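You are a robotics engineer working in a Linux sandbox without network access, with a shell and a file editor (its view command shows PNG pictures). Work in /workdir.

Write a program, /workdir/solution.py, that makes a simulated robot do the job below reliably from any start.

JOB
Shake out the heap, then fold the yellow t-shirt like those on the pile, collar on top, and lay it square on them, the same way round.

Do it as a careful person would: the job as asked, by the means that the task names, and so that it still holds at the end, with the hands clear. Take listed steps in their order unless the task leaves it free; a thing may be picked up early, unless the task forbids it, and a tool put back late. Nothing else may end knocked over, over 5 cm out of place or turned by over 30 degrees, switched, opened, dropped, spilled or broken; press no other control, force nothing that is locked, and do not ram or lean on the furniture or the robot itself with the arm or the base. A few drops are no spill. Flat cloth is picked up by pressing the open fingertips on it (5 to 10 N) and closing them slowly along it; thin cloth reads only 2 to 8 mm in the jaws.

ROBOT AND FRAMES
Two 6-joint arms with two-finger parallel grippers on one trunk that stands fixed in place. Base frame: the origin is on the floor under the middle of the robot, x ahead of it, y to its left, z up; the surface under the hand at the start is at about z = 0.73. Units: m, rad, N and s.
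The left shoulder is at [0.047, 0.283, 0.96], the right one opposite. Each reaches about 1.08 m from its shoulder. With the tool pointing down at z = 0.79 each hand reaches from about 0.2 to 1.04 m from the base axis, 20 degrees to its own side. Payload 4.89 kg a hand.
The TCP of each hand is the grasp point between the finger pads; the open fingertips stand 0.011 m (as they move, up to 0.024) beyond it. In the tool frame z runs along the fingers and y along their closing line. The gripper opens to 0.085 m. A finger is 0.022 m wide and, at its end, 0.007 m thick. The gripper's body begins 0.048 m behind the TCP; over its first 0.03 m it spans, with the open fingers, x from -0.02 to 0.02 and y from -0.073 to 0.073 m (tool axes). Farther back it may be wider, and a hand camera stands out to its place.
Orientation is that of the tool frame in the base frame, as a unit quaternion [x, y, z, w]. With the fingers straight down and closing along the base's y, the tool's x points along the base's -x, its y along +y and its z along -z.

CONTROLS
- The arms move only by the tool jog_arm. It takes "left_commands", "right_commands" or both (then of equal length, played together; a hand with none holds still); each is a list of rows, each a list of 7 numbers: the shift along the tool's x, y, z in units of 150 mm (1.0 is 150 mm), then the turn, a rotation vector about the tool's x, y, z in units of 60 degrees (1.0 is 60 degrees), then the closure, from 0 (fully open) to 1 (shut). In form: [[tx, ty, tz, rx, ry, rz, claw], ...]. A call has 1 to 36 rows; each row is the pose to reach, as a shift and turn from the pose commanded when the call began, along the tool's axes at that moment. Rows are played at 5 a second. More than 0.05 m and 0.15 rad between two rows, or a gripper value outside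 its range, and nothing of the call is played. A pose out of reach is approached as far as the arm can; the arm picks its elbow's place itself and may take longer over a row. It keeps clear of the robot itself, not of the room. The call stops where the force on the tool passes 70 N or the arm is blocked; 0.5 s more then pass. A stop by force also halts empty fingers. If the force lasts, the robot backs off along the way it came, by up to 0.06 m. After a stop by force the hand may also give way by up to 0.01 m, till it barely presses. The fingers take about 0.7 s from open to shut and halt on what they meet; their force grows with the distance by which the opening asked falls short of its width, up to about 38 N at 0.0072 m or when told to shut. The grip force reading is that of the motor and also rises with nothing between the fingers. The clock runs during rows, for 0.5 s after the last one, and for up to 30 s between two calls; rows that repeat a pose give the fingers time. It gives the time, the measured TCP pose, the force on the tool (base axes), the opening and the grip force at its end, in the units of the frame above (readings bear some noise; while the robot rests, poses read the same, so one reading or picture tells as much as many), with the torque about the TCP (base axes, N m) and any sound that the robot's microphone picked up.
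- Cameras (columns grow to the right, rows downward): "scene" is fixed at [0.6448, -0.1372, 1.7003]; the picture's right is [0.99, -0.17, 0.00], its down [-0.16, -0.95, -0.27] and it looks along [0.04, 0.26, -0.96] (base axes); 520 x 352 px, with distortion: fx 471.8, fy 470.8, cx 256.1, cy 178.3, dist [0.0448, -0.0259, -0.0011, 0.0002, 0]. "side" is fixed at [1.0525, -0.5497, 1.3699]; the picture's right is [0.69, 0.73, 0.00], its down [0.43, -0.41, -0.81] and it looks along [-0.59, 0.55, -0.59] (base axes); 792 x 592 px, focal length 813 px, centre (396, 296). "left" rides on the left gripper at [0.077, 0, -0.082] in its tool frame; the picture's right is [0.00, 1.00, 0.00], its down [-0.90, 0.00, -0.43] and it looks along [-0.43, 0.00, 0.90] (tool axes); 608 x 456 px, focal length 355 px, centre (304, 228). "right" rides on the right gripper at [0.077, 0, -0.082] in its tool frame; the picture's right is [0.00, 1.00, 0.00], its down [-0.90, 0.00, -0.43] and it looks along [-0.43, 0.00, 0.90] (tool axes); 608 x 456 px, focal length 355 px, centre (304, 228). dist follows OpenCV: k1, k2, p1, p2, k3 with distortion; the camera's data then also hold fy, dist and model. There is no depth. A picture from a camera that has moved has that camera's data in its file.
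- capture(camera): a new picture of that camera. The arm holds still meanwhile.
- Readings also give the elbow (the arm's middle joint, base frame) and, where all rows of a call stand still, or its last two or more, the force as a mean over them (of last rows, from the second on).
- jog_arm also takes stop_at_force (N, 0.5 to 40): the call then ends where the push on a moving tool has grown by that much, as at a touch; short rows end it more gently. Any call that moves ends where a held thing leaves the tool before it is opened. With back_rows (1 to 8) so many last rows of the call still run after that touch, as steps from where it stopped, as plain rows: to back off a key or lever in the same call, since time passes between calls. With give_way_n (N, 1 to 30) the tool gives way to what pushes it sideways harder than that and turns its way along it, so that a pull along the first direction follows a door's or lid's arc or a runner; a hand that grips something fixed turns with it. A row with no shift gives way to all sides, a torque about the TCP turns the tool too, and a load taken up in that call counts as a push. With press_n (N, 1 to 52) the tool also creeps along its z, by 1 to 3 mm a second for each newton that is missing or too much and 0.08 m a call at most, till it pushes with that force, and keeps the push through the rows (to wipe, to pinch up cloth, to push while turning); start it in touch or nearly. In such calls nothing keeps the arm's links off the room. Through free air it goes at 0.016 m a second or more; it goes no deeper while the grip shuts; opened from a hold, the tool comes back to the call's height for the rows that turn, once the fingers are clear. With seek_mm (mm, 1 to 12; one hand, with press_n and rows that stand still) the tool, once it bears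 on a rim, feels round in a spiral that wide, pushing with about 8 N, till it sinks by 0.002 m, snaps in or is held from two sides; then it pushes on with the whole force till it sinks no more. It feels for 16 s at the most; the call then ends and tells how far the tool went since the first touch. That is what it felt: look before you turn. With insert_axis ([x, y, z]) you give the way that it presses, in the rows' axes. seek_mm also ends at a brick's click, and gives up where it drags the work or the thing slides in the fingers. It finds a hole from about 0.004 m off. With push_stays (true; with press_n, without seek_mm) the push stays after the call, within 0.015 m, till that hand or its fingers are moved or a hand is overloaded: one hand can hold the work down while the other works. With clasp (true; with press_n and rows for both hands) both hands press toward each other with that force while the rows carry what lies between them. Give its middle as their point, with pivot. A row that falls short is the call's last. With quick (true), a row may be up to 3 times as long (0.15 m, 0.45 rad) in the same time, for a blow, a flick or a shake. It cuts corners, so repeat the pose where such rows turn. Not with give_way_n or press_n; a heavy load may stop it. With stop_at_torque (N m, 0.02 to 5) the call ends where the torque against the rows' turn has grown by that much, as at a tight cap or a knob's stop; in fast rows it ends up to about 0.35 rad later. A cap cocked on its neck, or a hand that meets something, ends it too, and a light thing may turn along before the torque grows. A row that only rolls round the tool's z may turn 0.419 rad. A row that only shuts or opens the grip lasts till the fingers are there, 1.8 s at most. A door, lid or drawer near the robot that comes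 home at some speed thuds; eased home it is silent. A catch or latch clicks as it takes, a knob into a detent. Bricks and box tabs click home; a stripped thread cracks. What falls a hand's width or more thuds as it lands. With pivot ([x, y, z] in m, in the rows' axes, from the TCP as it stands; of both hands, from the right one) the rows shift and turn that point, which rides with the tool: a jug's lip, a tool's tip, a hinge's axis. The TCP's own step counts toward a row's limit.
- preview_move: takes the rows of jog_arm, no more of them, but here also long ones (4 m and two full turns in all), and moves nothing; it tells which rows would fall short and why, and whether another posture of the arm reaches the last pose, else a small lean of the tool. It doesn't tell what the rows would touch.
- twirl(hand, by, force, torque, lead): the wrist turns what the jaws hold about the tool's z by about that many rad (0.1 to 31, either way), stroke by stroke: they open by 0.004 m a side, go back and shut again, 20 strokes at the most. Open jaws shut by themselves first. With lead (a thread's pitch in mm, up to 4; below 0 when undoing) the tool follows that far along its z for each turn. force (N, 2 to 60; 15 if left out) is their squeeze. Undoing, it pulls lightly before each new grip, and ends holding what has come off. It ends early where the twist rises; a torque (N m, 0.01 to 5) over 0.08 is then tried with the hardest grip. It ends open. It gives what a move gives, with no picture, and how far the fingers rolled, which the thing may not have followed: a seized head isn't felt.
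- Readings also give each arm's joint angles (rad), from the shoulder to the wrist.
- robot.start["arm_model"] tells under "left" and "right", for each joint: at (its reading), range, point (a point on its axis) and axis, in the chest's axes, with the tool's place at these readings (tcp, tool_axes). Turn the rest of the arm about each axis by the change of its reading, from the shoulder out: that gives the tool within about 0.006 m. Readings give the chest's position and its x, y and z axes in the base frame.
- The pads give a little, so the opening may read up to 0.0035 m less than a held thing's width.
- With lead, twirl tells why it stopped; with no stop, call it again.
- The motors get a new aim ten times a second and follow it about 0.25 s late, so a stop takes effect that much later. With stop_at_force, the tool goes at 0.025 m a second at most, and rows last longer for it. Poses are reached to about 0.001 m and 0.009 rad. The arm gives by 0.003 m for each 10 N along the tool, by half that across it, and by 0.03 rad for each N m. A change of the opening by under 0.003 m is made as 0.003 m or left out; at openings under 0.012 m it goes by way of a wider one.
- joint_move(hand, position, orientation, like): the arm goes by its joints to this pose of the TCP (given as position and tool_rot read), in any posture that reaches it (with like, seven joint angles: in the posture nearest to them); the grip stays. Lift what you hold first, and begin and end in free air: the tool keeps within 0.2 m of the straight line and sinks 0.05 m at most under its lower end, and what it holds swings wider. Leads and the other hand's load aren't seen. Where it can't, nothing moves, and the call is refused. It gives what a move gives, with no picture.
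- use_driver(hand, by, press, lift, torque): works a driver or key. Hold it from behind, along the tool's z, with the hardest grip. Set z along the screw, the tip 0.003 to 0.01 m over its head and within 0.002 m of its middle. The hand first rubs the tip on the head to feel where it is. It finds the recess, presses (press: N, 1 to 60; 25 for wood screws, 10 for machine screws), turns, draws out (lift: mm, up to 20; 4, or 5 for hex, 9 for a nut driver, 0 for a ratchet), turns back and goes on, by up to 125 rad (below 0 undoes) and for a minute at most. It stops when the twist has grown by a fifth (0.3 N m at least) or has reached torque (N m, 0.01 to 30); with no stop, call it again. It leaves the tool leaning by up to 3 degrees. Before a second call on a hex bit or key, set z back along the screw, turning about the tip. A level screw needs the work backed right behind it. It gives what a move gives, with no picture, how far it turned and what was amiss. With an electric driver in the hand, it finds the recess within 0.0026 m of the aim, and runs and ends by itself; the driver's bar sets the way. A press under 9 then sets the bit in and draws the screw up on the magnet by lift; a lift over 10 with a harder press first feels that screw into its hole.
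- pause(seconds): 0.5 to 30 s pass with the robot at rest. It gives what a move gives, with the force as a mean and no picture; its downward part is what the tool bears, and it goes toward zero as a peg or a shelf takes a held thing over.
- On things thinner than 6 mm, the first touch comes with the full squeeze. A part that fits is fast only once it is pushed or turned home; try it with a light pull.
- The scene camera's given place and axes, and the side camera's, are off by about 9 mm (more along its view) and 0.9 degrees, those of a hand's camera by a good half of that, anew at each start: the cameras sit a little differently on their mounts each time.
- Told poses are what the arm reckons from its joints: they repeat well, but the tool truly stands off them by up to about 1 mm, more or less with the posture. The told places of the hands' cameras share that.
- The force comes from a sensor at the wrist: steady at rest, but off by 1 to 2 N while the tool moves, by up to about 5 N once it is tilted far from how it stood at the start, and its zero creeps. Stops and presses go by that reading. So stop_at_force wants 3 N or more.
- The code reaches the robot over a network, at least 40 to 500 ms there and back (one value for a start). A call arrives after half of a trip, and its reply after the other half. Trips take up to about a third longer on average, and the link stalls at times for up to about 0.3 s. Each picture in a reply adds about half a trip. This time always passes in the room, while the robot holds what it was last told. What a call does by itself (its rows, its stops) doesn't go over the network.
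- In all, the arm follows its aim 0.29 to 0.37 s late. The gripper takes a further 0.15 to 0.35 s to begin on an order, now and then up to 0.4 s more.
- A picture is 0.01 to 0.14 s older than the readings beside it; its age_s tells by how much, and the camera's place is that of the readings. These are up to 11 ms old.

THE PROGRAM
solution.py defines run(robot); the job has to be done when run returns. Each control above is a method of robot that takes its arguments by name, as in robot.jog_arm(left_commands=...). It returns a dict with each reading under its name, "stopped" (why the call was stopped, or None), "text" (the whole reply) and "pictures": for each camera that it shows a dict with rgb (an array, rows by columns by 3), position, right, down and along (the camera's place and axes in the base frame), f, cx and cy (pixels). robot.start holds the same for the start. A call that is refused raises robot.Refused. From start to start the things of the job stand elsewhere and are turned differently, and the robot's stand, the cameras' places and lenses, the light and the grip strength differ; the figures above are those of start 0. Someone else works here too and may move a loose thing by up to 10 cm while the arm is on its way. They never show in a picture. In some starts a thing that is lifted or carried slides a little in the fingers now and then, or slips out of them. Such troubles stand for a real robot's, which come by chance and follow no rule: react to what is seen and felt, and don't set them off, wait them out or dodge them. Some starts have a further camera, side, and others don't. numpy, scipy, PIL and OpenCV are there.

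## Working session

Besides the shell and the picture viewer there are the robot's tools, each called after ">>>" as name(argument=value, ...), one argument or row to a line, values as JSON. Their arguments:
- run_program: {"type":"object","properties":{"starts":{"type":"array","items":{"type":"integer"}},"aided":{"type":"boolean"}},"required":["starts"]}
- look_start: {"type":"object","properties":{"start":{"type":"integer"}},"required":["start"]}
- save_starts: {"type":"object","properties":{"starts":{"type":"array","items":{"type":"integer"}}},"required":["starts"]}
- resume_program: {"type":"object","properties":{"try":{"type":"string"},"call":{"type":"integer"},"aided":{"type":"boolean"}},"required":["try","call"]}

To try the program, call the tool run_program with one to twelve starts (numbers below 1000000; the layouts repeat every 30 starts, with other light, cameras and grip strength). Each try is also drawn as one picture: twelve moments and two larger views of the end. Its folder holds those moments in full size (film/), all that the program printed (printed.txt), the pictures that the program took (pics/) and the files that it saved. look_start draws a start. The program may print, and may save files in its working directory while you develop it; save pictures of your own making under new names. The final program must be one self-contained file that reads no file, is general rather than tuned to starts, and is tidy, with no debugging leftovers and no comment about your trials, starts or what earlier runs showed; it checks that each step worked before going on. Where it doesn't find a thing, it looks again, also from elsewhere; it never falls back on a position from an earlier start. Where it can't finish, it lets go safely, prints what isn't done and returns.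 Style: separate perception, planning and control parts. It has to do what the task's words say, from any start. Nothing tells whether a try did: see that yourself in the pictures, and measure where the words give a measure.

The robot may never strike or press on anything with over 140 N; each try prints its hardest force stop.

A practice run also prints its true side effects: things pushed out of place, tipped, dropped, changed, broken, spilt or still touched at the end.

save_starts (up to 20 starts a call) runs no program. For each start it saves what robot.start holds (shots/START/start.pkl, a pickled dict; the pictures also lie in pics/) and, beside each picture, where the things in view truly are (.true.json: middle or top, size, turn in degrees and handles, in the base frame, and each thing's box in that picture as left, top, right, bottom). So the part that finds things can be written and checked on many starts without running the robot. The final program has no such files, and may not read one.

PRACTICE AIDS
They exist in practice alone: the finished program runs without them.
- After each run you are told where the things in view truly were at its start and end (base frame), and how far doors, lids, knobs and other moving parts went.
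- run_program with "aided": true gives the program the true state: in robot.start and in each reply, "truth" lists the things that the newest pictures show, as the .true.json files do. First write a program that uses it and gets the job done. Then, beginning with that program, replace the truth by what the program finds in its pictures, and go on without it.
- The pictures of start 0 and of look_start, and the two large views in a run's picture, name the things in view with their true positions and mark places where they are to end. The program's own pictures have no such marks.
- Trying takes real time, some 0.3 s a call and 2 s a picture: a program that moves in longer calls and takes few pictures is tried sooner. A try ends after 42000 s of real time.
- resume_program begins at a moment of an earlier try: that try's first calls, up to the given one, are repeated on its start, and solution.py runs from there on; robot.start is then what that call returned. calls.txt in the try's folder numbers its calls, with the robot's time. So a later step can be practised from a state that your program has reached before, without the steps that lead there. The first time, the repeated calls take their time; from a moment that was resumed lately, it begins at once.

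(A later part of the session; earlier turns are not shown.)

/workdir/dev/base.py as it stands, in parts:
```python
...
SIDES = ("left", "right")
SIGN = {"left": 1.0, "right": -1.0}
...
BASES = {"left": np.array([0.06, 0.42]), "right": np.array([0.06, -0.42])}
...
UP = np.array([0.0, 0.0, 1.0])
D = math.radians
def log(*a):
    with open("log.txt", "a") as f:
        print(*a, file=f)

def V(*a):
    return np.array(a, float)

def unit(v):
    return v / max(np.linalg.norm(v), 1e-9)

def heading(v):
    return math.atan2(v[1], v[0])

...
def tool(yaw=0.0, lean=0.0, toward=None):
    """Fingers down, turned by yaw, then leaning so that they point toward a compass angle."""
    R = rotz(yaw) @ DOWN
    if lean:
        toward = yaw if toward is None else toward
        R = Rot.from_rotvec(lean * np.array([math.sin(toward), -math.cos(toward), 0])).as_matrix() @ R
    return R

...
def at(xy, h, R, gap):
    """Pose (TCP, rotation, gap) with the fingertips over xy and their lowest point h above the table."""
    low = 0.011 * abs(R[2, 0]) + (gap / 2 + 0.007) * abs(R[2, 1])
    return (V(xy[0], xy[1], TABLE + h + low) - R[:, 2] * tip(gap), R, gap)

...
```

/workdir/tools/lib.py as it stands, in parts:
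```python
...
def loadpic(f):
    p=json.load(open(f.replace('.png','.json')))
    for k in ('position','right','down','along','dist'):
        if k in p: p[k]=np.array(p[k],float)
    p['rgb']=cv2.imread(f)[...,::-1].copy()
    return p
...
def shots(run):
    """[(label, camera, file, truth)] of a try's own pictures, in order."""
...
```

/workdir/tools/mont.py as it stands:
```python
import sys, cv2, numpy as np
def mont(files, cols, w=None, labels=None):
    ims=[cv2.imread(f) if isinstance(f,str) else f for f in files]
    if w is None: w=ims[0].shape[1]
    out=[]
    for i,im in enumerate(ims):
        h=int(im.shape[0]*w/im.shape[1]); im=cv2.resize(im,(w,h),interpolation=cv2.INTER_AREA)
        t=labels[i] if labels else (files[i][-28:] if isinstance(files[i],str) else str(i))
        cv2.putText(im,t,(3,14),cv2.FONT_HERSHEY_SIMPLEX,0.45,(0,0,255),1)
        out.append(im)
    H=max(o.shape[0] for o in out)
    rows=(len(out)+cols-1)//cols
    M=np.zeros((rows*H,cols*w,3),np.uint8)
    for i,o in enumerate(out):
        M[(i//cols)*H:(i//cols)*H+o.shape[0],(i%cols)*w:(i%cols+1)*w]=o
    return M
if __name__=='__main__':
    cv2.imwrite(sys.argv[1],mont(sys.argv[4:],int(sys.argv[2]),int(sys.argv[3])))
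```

View /workdir/tmp/a.png

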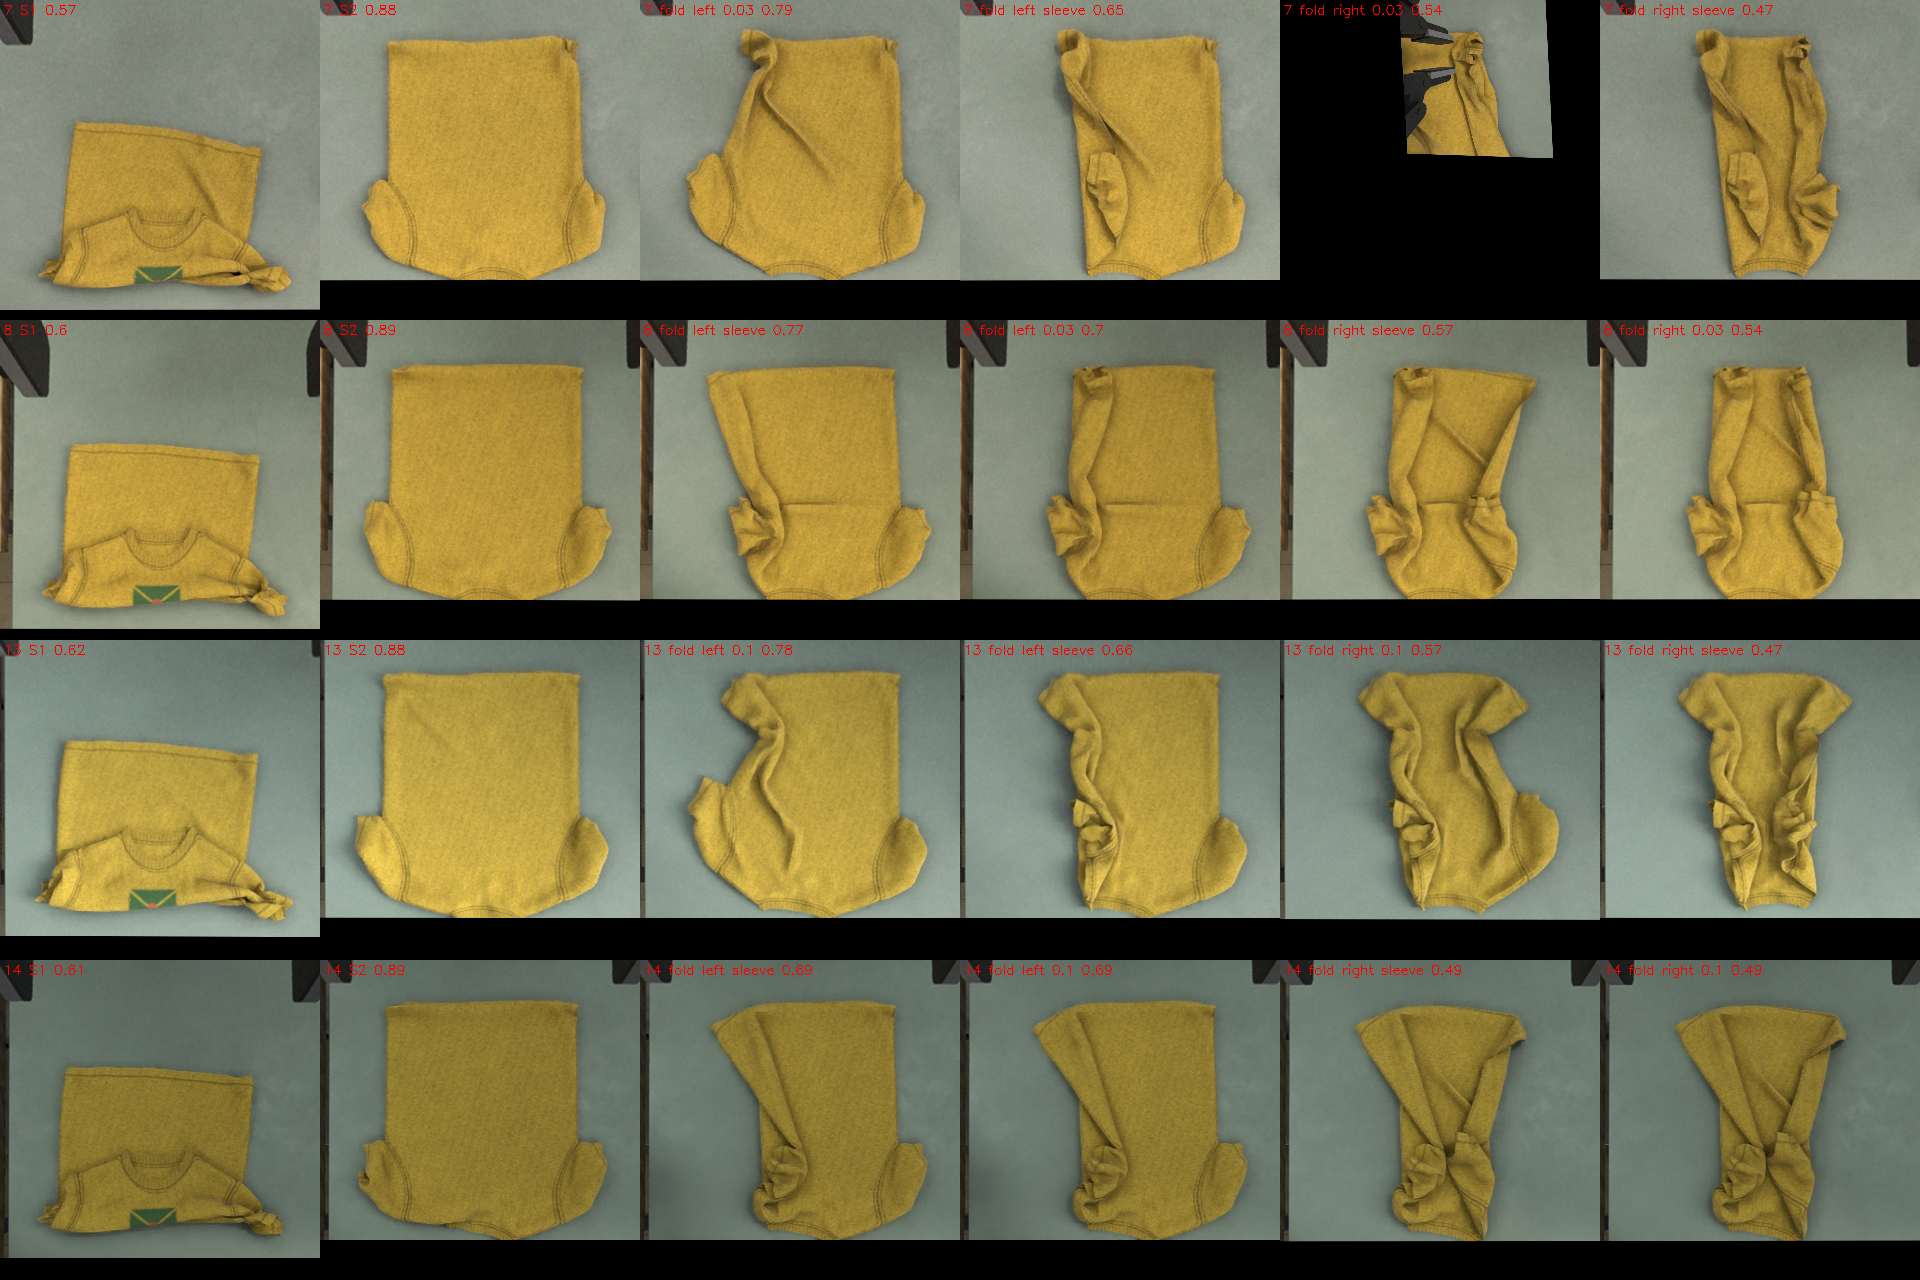

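View /workdir/tmp/b.png

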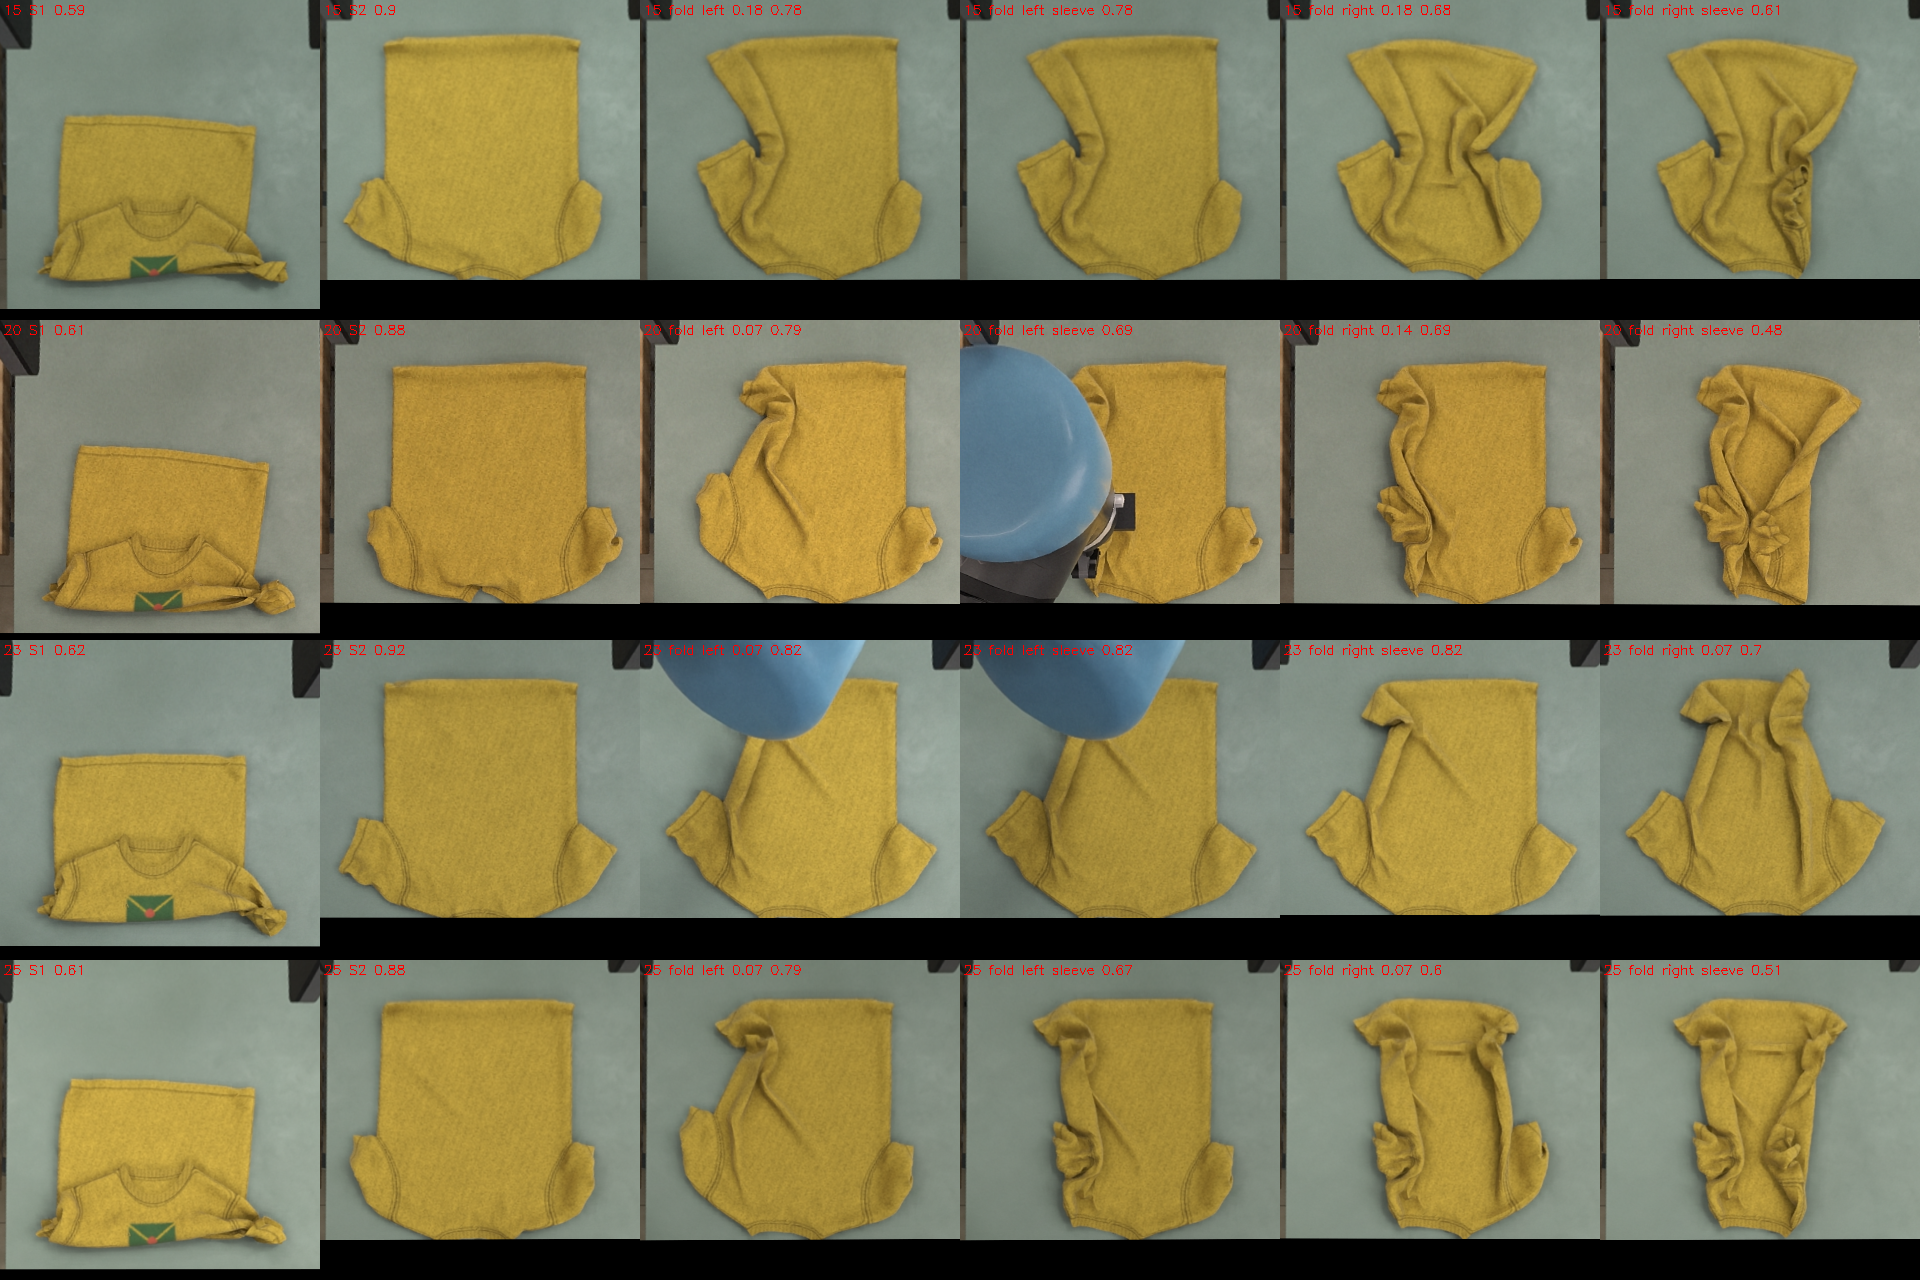

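```bash
cd /workdir
python3 - <<'E'
import re,glob
for f in sorted(glob.glob('runs/007*/log.txt')):
    L=[l for l in open(f) if l.startswith('#') and ' t=' in l]; t=[float(re.search(r't=([\d.]+)',l).group(1)) for l in L]
    print(f[9:17],[ '%.1f:'%(t[i]-t[i-1])+'/'.join(x[2:] for x in re.findall(r'o0\.(\d+)',l)) for i,l in enumerate(L) if ' close ' in l])
E
grep -h -o -E "#[0-9]+ t=[0-9.]+ [a-z]+|(left|right) hand out of reach.*" runs/007_start{7,20,23}/log.txt | grep -B1 "out of reach" | cut -c1-200 | head -30; grep -E "^#2[0-9] " runs/007_start23/log.txt | grep -v PIC | cut -c1-110
```

```text
start13/ ['5.9:60/52', '6.0:36/40', '5.9:60', '2.5:36', '2.5:32', '3.1:36']
start14/ ['3.6:47/47', '6.1:39/35', '2.7:39', '1.7:00', '6.1:55', '1.6:00']
start15/ ['3.6:52/56', '6.1:48/43', '6.0:43', '1.7:00', '2.5:36', '2.9:43']
start20/ ['2.9:55/44', '6.3:37/39', '6.3:48', '2.8:37', '1.4:77', '2.8:44']
start23/ ['6.4:48/32', '6.0:40/36', '2.2:28', '1.7:76', '1.2:64', '6.0:68']
start24/ ['2.4:53/53', '5.9:44/44']
start25/ ['2.8:48/48', '6.5:45/36', '6.2:51', '2.1:39', '2.5:24', '2.7:45']
start27/ ['3.3:49/51', '5.9:00/43']
start28/ ['6.0:60/65', '6.0:20/35']
start29/ ['3.6:43/49', '6.0:32/73']
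start7/l ['6.5:65/48', '6.1:36/36', '6.1:41', '6.1:65', '6.1:60', '2.9:44']
start8/l ['2.7:48/44', '6.1:41/41', '3.1:30', '2.4:30', '6.0:41', '2.6:22']
#33 t=101.8 view
right hand out of reach, approached as far as the arm can: row 2 (row 2: joint 3 at its end (1 is at the shoulder); short by 0.021 m and 0.0 rad)
--
#28 t=82.8 away
left hand out of reach, approached as far as the arm can: row 3 (row 3: the arm would meet the other arm; short by 0.025 m and 0.0 rad)
#30 t=85.5 down
right hand out of reach, approached as far as the arm can: row 1 (row 1: the arm would meet the other arm; short by 0.032 m and 0.14 rad)
#31 t=86.9 close
right hand out of reach, approached as far as the arm can: row 2 (row 2: the arm would meet the other arm; short by 0.033 m and 0.122 rad)
#32 t=88.7 fold
right hand out of reach, approached as far as the arm can: row 1 (row 1: the arm would meet the other arm; short by 0.016 m and 0.052 rad)
--
#21 t=62.1 away
left hand out of reach, approached as far as the arm can: row 5 (row 5: the arm would meet the other arm; short by 0.033 m and 0.07 rad)
#23 t=63.3 down
left hand out of reach, approached as far as the arm can: row 1 (row 1: the arm would meet the other arm; short by 0.037 m and 0.14 rad)
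#24 t=65.0 close
left hand out of reach, approached as far as the arm can: row 1 (row 1: the arm would meet the other arm; short by 0.041 m and 0.14 rad)
#25 t=66.7 fold
left hand out of reach, approached as far as the arm can: row 1 (row 1: the arm would meet the other arm; short by 0.033 m and 0.105 rad)
--
#27 t=69.2 away
left hand out of reach, approached as far as the arm can: row 1 (row 1: the arm would meet the other arm; short by 0.035 m and 0.0 rad)
#29 t=71.2 down
right hand out of reach, approached as far as the arm can: row 1 (row 1: the arm would meet the other arm; short by 0.033 m and 0.14 rad) the left forearm leant on something, up to 19 N
--
#31 t=73.2 fold
right hand out of reach, approached as far as the arm can: row 1 (row 1: the arm would meet the other arm; short by 0.03 m and 0.105 rad) stopped in row 1 (left hand): the arm was blocked (forearm on 
#20 t=59.6 open 1 rows 34s l p[0.736 0.089 0.763] f[-1.  -0.8  1.4] o0.0248
#21 t=62.1 away 12 rows 26s l p[0.716 0.116 0.886] f[-0.3 -1.1  0.8] o0.0348 left hand out of reach, approache
#23 t=63.3 down 11 rows 3s l p[0.716 0.116 0.886] f[-0.4 -1.2  0.6] o0.0348 left hand out of reach, approached
#24 t=65.0 close 8 rows 4s l p[0.716 0.116 0.886] f[-0.3 -1.   0.7] o0.0176 left hand out of reach, approached
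#25 t=66.7 fold 18 rows 4s l p[0.716 0.116 0.886] f[-0.4 -1.4  0.8] o0.0000 left hand out of reach, approached
#26 t=68.2 open 1 rows 3s l p[0.716 0.116 0.886] f[-0.4 -1.2  0.8] o0.0248
#27 t=69.2 away 12 rows 3s l p[0.716 0.116 0.886] f[ 0.  -1.2  0.8] o0.0248 left hand out of reach, approached
#29 t=71.2 down 15 rows 5s r p[0.571 0.055 1.174] f[-13.3  13.8   7.5] o0.0388 right hand out of reach, approa
```

```bash
cd /workdir; cat > dev/kin.py <<'E'

def skeleton(side, p, R):
    """Shoulder-to-wrist distance and the arm as capsules (from, to, radius) for this tool pose."""
    x, y, z = R.T
    shoulder = V(*BASES[side], 0.96)
    w3 = p - 0.242 * z
    d = w3 - shoulder
    head = heading(d) + SIGN[side] * math.asin(min(1.0, 0.134 / max(math.hypot(d[0], d[1]), 1e-6)))
    ahead = V(math.cos(head), math.sin(head), 0)
    left = V(-ahead[1], ahead[0], 0)
    inner = -SIGN[side] * left
    axis = np.cross(left, z)
    axis = -unit(axis)
    w2 = w3 - 0.1 * axis
    w1 = w2 - 0.127 * inner
    r, h = (w1 - shoulder) @ ahead, w1[2] - shoulder[2]
    span = math.hypot(r, h)
    rise = math.atan2(h, r) + math.acos(np.clip((0.425 ** 2 + span ** 2 - 0.392 ** 2) / (2 * 0.425 * max(span, 1e-6)), -1, 1))
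    elbow = shoulder + 0.425 * (math.cos(rise) * ahead + math.sin(rise) * UP)
    links = [(shoulder + 0.138 * inner, elbow + 0.138 * inner, 0.055), (elbow + 0.16 * inner, elbow, 0.06),
             (elbow, w1, 0.045), (w1 - 0.02 * inner, w2, 0.042), (w2 - 0.02 * axis, w3, 0.042),
             (w3 - 0.025 * z, p - 0.085 * z, 0.043), (p - 0.06 * z - 0.055 * y, p - 0.06 * z + 0.055 * y, 0.02),
             (p - 0.05 * z, p + 0.012 * z, 0.016), (p - 0.1 * z + 0.04 * x, p - 0.095 * z + 0.08 * x, 0.022)]
    return span, np.array([l[0] for l in links]), np.array([l[1] for l in links]), np.array([l[2] for l in links])

def capsule_gap(one, other):
    (a0, a1, ra), (b0, b1, rb) = one, other
    da, db, r = (a1 - a0)[:, None], (b1 - b0)[None], a0[:, None] - b0[None]
    aa, bb, ab = (da * da).sum(-1), (db * db).sum(-1), (da * db).sum(-1)
    ar, br = (da * r).sum(-1), (db * r).sum(-1)
    s = np.clip((ab * br - ar * bb) / np.maximum(aa * bb - ab * ab, 1e-12), 0, 1)
    t = np.clip((ab * s + br) / bb, 0, 1)
    s = np.clip((ab * t - ar) / aa, 0, 1)
    return (np.linalg.norm(r + s[..., None] * da - t[..., None] * db, axis=-1) - ra[:, None] - rb[None])
E
python3 - <<'E'
exec(open('/workdir/tools/lib.py').read()); exec(open('/workdir/dev/kin.py').read())
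for i in (0,3):
    d=pickle.load(open(f'shots/{i}/start.pkl','rb'))
    for s in SIDES:
        sk=skeleton(s,V(*d[s+'_position']),Rot.from_quat(d[s+'_tool_rot']).as_matrix()); print(s,sk[0],sk[1][2].round(3),d[s+'_elbow'],(sk[2][2]-[0,0,.96]).round(3),d['arm_model'][s]['point'][4])
import re
def pose_from_pic(f):
    p=loadpic(f); y=p['right']; z=-0.43*p['down']+0.903*p['along']; x=-0.903*p['down']-0.43*p['along']; R=np.stack([x,y,z],1); return p['position']-R@V(.077,0,-.082),R
for run in (23,20):
    print([l[:75] for l in open(f'runs/007_start{run}/log.txt') if 'other arm' in l][:1])
R=pose_from_pic(shots('runs/007_start23')[3][2])
for lean in (-0.55,-0.4,-0.25,-0.1):
    L=(V(0.716,0.116,0.886),tool(-math.pi/2,lean)); g=capsule_gap(skeleton('left',*L)[1:],skeleton('right',*R)[1:]); print(lean,g.min().round(3),np.unravel_index(g.argmin(),g.shape))
R=pose_from_pic(shots('runs/007_start20')[4][2])
l=[l for l in open(f'runs/007_start20/log.txt') if 'other arm' in l][0]; p=V(*map(float,re.search(r'p\[([^\]]*)',l).group(1).split()))
g=capsule_gap(skeleton('left',p,tool(-math.pi/2,0.03))[1:],skeleton('right',*R)[1:]); print(g.min().round(3),np.unravel_index(g.argmin(),g.shape))
for s,p in (('left',V(.318,.131,.793)),('right',V(.314,-.3,.792)),('left',V(.336,.084,.765)),('right',V(.336,-.356,.765))):
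    sk=skeleton(s,p,tool(-SIGN[s]*math.pi/2,0.8)); print(s,round(sk[0],3),sk[2][2].round(3),sk[2][3].round(3))
E
```

```text
left 0.5080054148572544 [0.112 0.415 1.382] [0.1119, 0.4081, 1.382] [0.478 0.374 0.286] [0.4777, 0.3736, 0.2857]
right 0.5533917840837568 [ 0.089 -0.423  1.384] [0.09, -0.416, 1.3839] [ 0.476 -0.455  0.364] [0.4752, -0.4549, 0.3639]
left 0.5752281103157352 [0.131 0.433 1.379] [0.133, 0.4258, 1.3788] [0.512 0.497 0.348] [0.5117, 0.4967, 0.3479]
right 0.4857045594910785 [ 0.066 -0.419  1.385] [0.065, -0.4118, 1.3849] [ 0.434 -0.36   0.304] [0.4342, -0.36, 0.3036]
['#21 t=62.1 away 12 rows 26s l p[0.716 0.116 0.886] f[-0.3 -1.1  0.8] o0.034']
['#28 t=82.8 away 11 rows 45s l p[0.54  0.013 0.857] f[-0.2 -0.2 -0.5] o0.025']
-0.55 -0.006 (np.int64(4), np.int64(7))
-0.4 -0.012 (np.int64(4), np.int64(7))
-0.25 0.001 (np.int64(4), np.int64(7))
-0.1 0.026 (np.int64(4), np.int64(7))
0.016 (np.int64(5), np.int64(7))
left 0.149 [0.209 0.424 0.969] [0.219 0.297 0.969]
right 0.152 [ 0.168 -0.511  1.018] [ 0.254 -0.418  1.018]
left 0.195 [0.25  0.394 0.923] [0.237 0.268 0.923]
right 0.189 [ 0.188 -0.554  0.995] [ 0.284 -0.47   0.995]
```

```bash
cd /workdir; cat > tmp/feas.py <<'E'
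exec(open('/workdir/tools/lib.py').read()); exec(open('/workdir/dev/kin.py').read())
import itertools
def rot(ax,a): return Rot.from_rotvec(np.asarray(ax)*a).as_matrix()
def options(side,pts,closing,rollaxis,rolls):
    out=[]
    for flip in (0,math.pi):
        yaw=heading(closing)-math.pi/2+flip
        yaw=(yaw+math.pi)%(2*math.pi)-math.pi
        if abs(yaw)>2.4: continue
        for pitch in (-0.5,-0.25,0,0.25,0.5,0.7):
            sk=[]
            for (xy,h),r in zip(pts,rolls):
                R=rot(rollaxis,r)@tool(yaw,pitch); p=at(xy,h,R,0.0)[0]; sk.append(skeleton(side,p,R))
            m=min(min(0.81-s[0],s[0]-0.2) for s in sk)
            if m>-0.06: out.append((m,pitch,sk))
    return out
def best(L,Rr):
    b=(-1,None)
    for l in L:
        for r in Rr:
            m=min(l[0],r[0])
            if m<=b[0]: continue
            m=min(m,min(capsule_gap(a[1:],c[1:]).min() for a,c in zip(l[2],r[2]))-0.035)
            if m>b[0]: b=(m,(l[1],r[1]))
    return b
def evaluate(o,u,roll=0.8):
    v=V(u[1],-u[0]); res=[]
    U=V(*u,0)
    for sg in (1,-1):
        P=lambda a,w:o+u*a+sg*v*w
        ax=np.cross(UP,V(*(-sg*v),0))
        hem=[(P(.02,.145),0),(P(.02,.09),.06),(P(.02,.045),.01)]; sl=[(P(.30,.19),0),(P(.30,.09),.1),(P(.30,0.),.015)]
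        bs=[]
        for hh,sh in (('left','right'),('right','left')):
            H=options(hh,hem,v,ax,(0,0.1,roll)); S=options(sh,sl,v,ax,(0,0,roll*0.4))
            bs.append((best(H,S)[0],hh[0]))
        res.append(max(bs))
    return res
for x0,y0 in ((0.46,-0.025),(0.41,-0.075),(0.31,-0.075),(0.36,0.075),(0.21,0.225),(0.36,0.375)):
    print('table',x0,y0)
    for phi in (0,-20,-40,-60,-90,20,45,70,90):
        u=-V(math.cos(D(phi)),math.sin(D(phi))); v=V(u[1],-u[0])
        pts=np.array([u*a+v*w*s for a,w in ((0,.16),(.30,.22),(.37,.16),(.4,.06)) for s in (1,-1)])
        o=V(max(x0+0.025,0.38)-pts[:,0].min(),min(y0-0.02,0.2)-pts[:,1].max())
        print('  ',phi,o.round(2),[(round(m,3),h) for m,h in evaluate(o,u)])
E
python3 tmp/feas.py | sed 's/np.float64//g'
```

```text
table 0.46 -0.025
   0 [ 0.88 -0.26] [((0.034), 'r'), (-0.034, 'r')]
   -20 [ 0.89 -0.35] [((0.057), 'r'), ((0.029), 'r')]
   -40 [ 0.87 -0.41] [(0.061, 'r'), (0.059, 'r')]
   -60 [ 0.83 -0.45] [(0.082, 'r'), ((0.068), 'r')]
   -90 [ 0.7  -0.44] [(-0.007, 'r'), (0.11, 'r')]
   20 [ 0.89 -0.2 ] [(-0.011, 'r'), (-1, 'r')]
   45 [ 0.86 -0.16] [(-1, 'r'), (-1, 'r')]
   70 [ 0.79 -0.1 ] [(-1, 'r'), (-1, 'r')]
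   90 [ 0.7  -0.05] [(0.093, 'l'), (0.068, 'l')]
table 0.41 -0.075
   0 [ 0.84 -0.32] [((0.022), 'r'), (-1, 'r')]
   -20 [ 0.84 -0.4 ] [((0.044), 'r'), ((0.007), 'r')]
   -40 [ 0.82 -0.46] [((0.107), 'r'), (0.053, 'r')]
   -60 [ 0.78 -0.5 ] [(0.119, 'r'), (0.109, 'r')]
   -90 [ 0.66 -0.5 ] [(0.013, 'r'), (0.126, 'r')]
   20 [ 0.84 -0.25] [(-0.038, 'r'), (-1, 'r')]
   45 [ 0.81 -0.21] [(-1, 'r'), (-1, 'r')]
   70 [ 0.74 -0.15] [(-1, 'r'), (-1, 'r')]
   90 [ 0.66 -0.1 ] [(0.121, 'l'), (0.092, 'l')]
table 0.31 -0.075
   0 [ 0.78 -0.32] [((0.012), 'r'), (-0.045, 'r')]
   -20 [ 0.78 -0.4 ] [((0.03), 'r'), ((0.001), 'r')]
   -40 [ 0.77 -0.46] [((0.083), 'r'), ((0.033), 'r')]
   -60 [ 0.72 -0.5 ] [(0.144, 'r'), ((0.091), 'r')]
   -90 [ 0.6 -0.5] [(0.06, 'r'), (0.151, 'r')]
   20 [ 0.78 -0.25] [(-0.019, 'r'), (-1, 'r')]
   45 [ 0.75 -0.21] [(-1, 'r'), (-1, 'r')]
   70 [ 0.69 -0.15] [(-0.012, 'l'), (-0.027, 'l')]
   90 [ 0.6 -0.1] [(0.079, 'l'), (0.141, 'l')]
table 0.36 0.075
   0 [ 0.78 -0.16] [((0.053), 'r'), ((0.028), 'r')]
   -20 [ 0.79 -0.25] [((0.073), 'r'), ((0.053), 'r')]
   -40 [ 0.77 -0.31] [((0.113), 'r'), ((0.09), 'r')]
   -60 [ 0.73 -0.35] [(0.141, 'r'), (0.124, 'r')]
   -90 [ 0.6  -0.34] [(0.127, 'r'), ((0.127), 'r')]
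   20 [ 0.79 -0.1 ] [((0.026), 'r'), (-0.006, 'r')]
   45 [ 0.76 -0.06] [(-0.035, 'r'), (-0.059, 'l')]
   70 [0.69 0.  ] [(0.045, 'l'), (0.035, 'l')]
   90 [0.6  0.05] [(0.136, 'l'), (0.165, 'l')]
table 0.21 0.225
   0 [ 0.78 -0.02] [((0.066), 'r'), (0.055, 'l')]
   -20 [ 0.78 -0.11] [(0.08, 'r'), (0.076, 'r')]
   -40 [ 0.77 -0.16] [((0.088), 'r'), ((0.073), 'r')]
   -60 [ 0.72 -0.2 ] [(0.094, 'r'), (0.092, 'r')]
   -90 [ 0.6 -0.2] [(0.177, 'r'), (0.144, 'r')]
   20 [0.78 0.05] [((0.041), 'l'), ((0.066), 'l')]
   45 [0.75 0.09] [((0.057), 'l'), (0.043, 'l')]
   70 [0.69 0.15] [(0.087, 'l'), (0.09, 'l')]
   90 [0.6 0.2] [(0.144, 'l'), (0.177, 'l')]
table 0.36 0.375
   0 [ 0.78 -0.02] [((0.066), 'r'), (0.052, 'l')]
   -20 [ 0.79 -0.11] [(0.075, 'r'), (0.072, 'r')]
   -40 [ 0.77 -0.16] [(0.085, 'r'), ((0.073), 'r')]
   -60 [ 0.73 -0.2 ] [(0.089, 'r'), (0.087, 'r')]
   -90 [ 0.6 -0.2] [(0.172, 'r'), (0.149, 'r')]
   20 [0.79 0.05] [((0.041), 'l'), ((0.066), 'l')]
   45 [0.76 0.09] [((0.057), 'l'), (0.039, 'l')]
   70 [0.69 0.15] [(0.082, 'l'), (0.085, 'l')]
   90 [0.6 0.2] [(0.149, 'l'), (0.172, 'l')]
```

```bash
cd /workdir; ls; wc -l dev/* tools/*
```

```text
dev
pics
runs
shots
solution.py
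start0
tmp
tools
  142 dev/base.py
   16 dev/e1.py
   56 dev/e2.py
  118 dev/e3.py
    6 dev/ids.py
   34 dev/kin.py
   29 dev/vis.py
   31 tools/fake.py
   38 tools/lib.py
   18 tools/mont.py
  488 total
```

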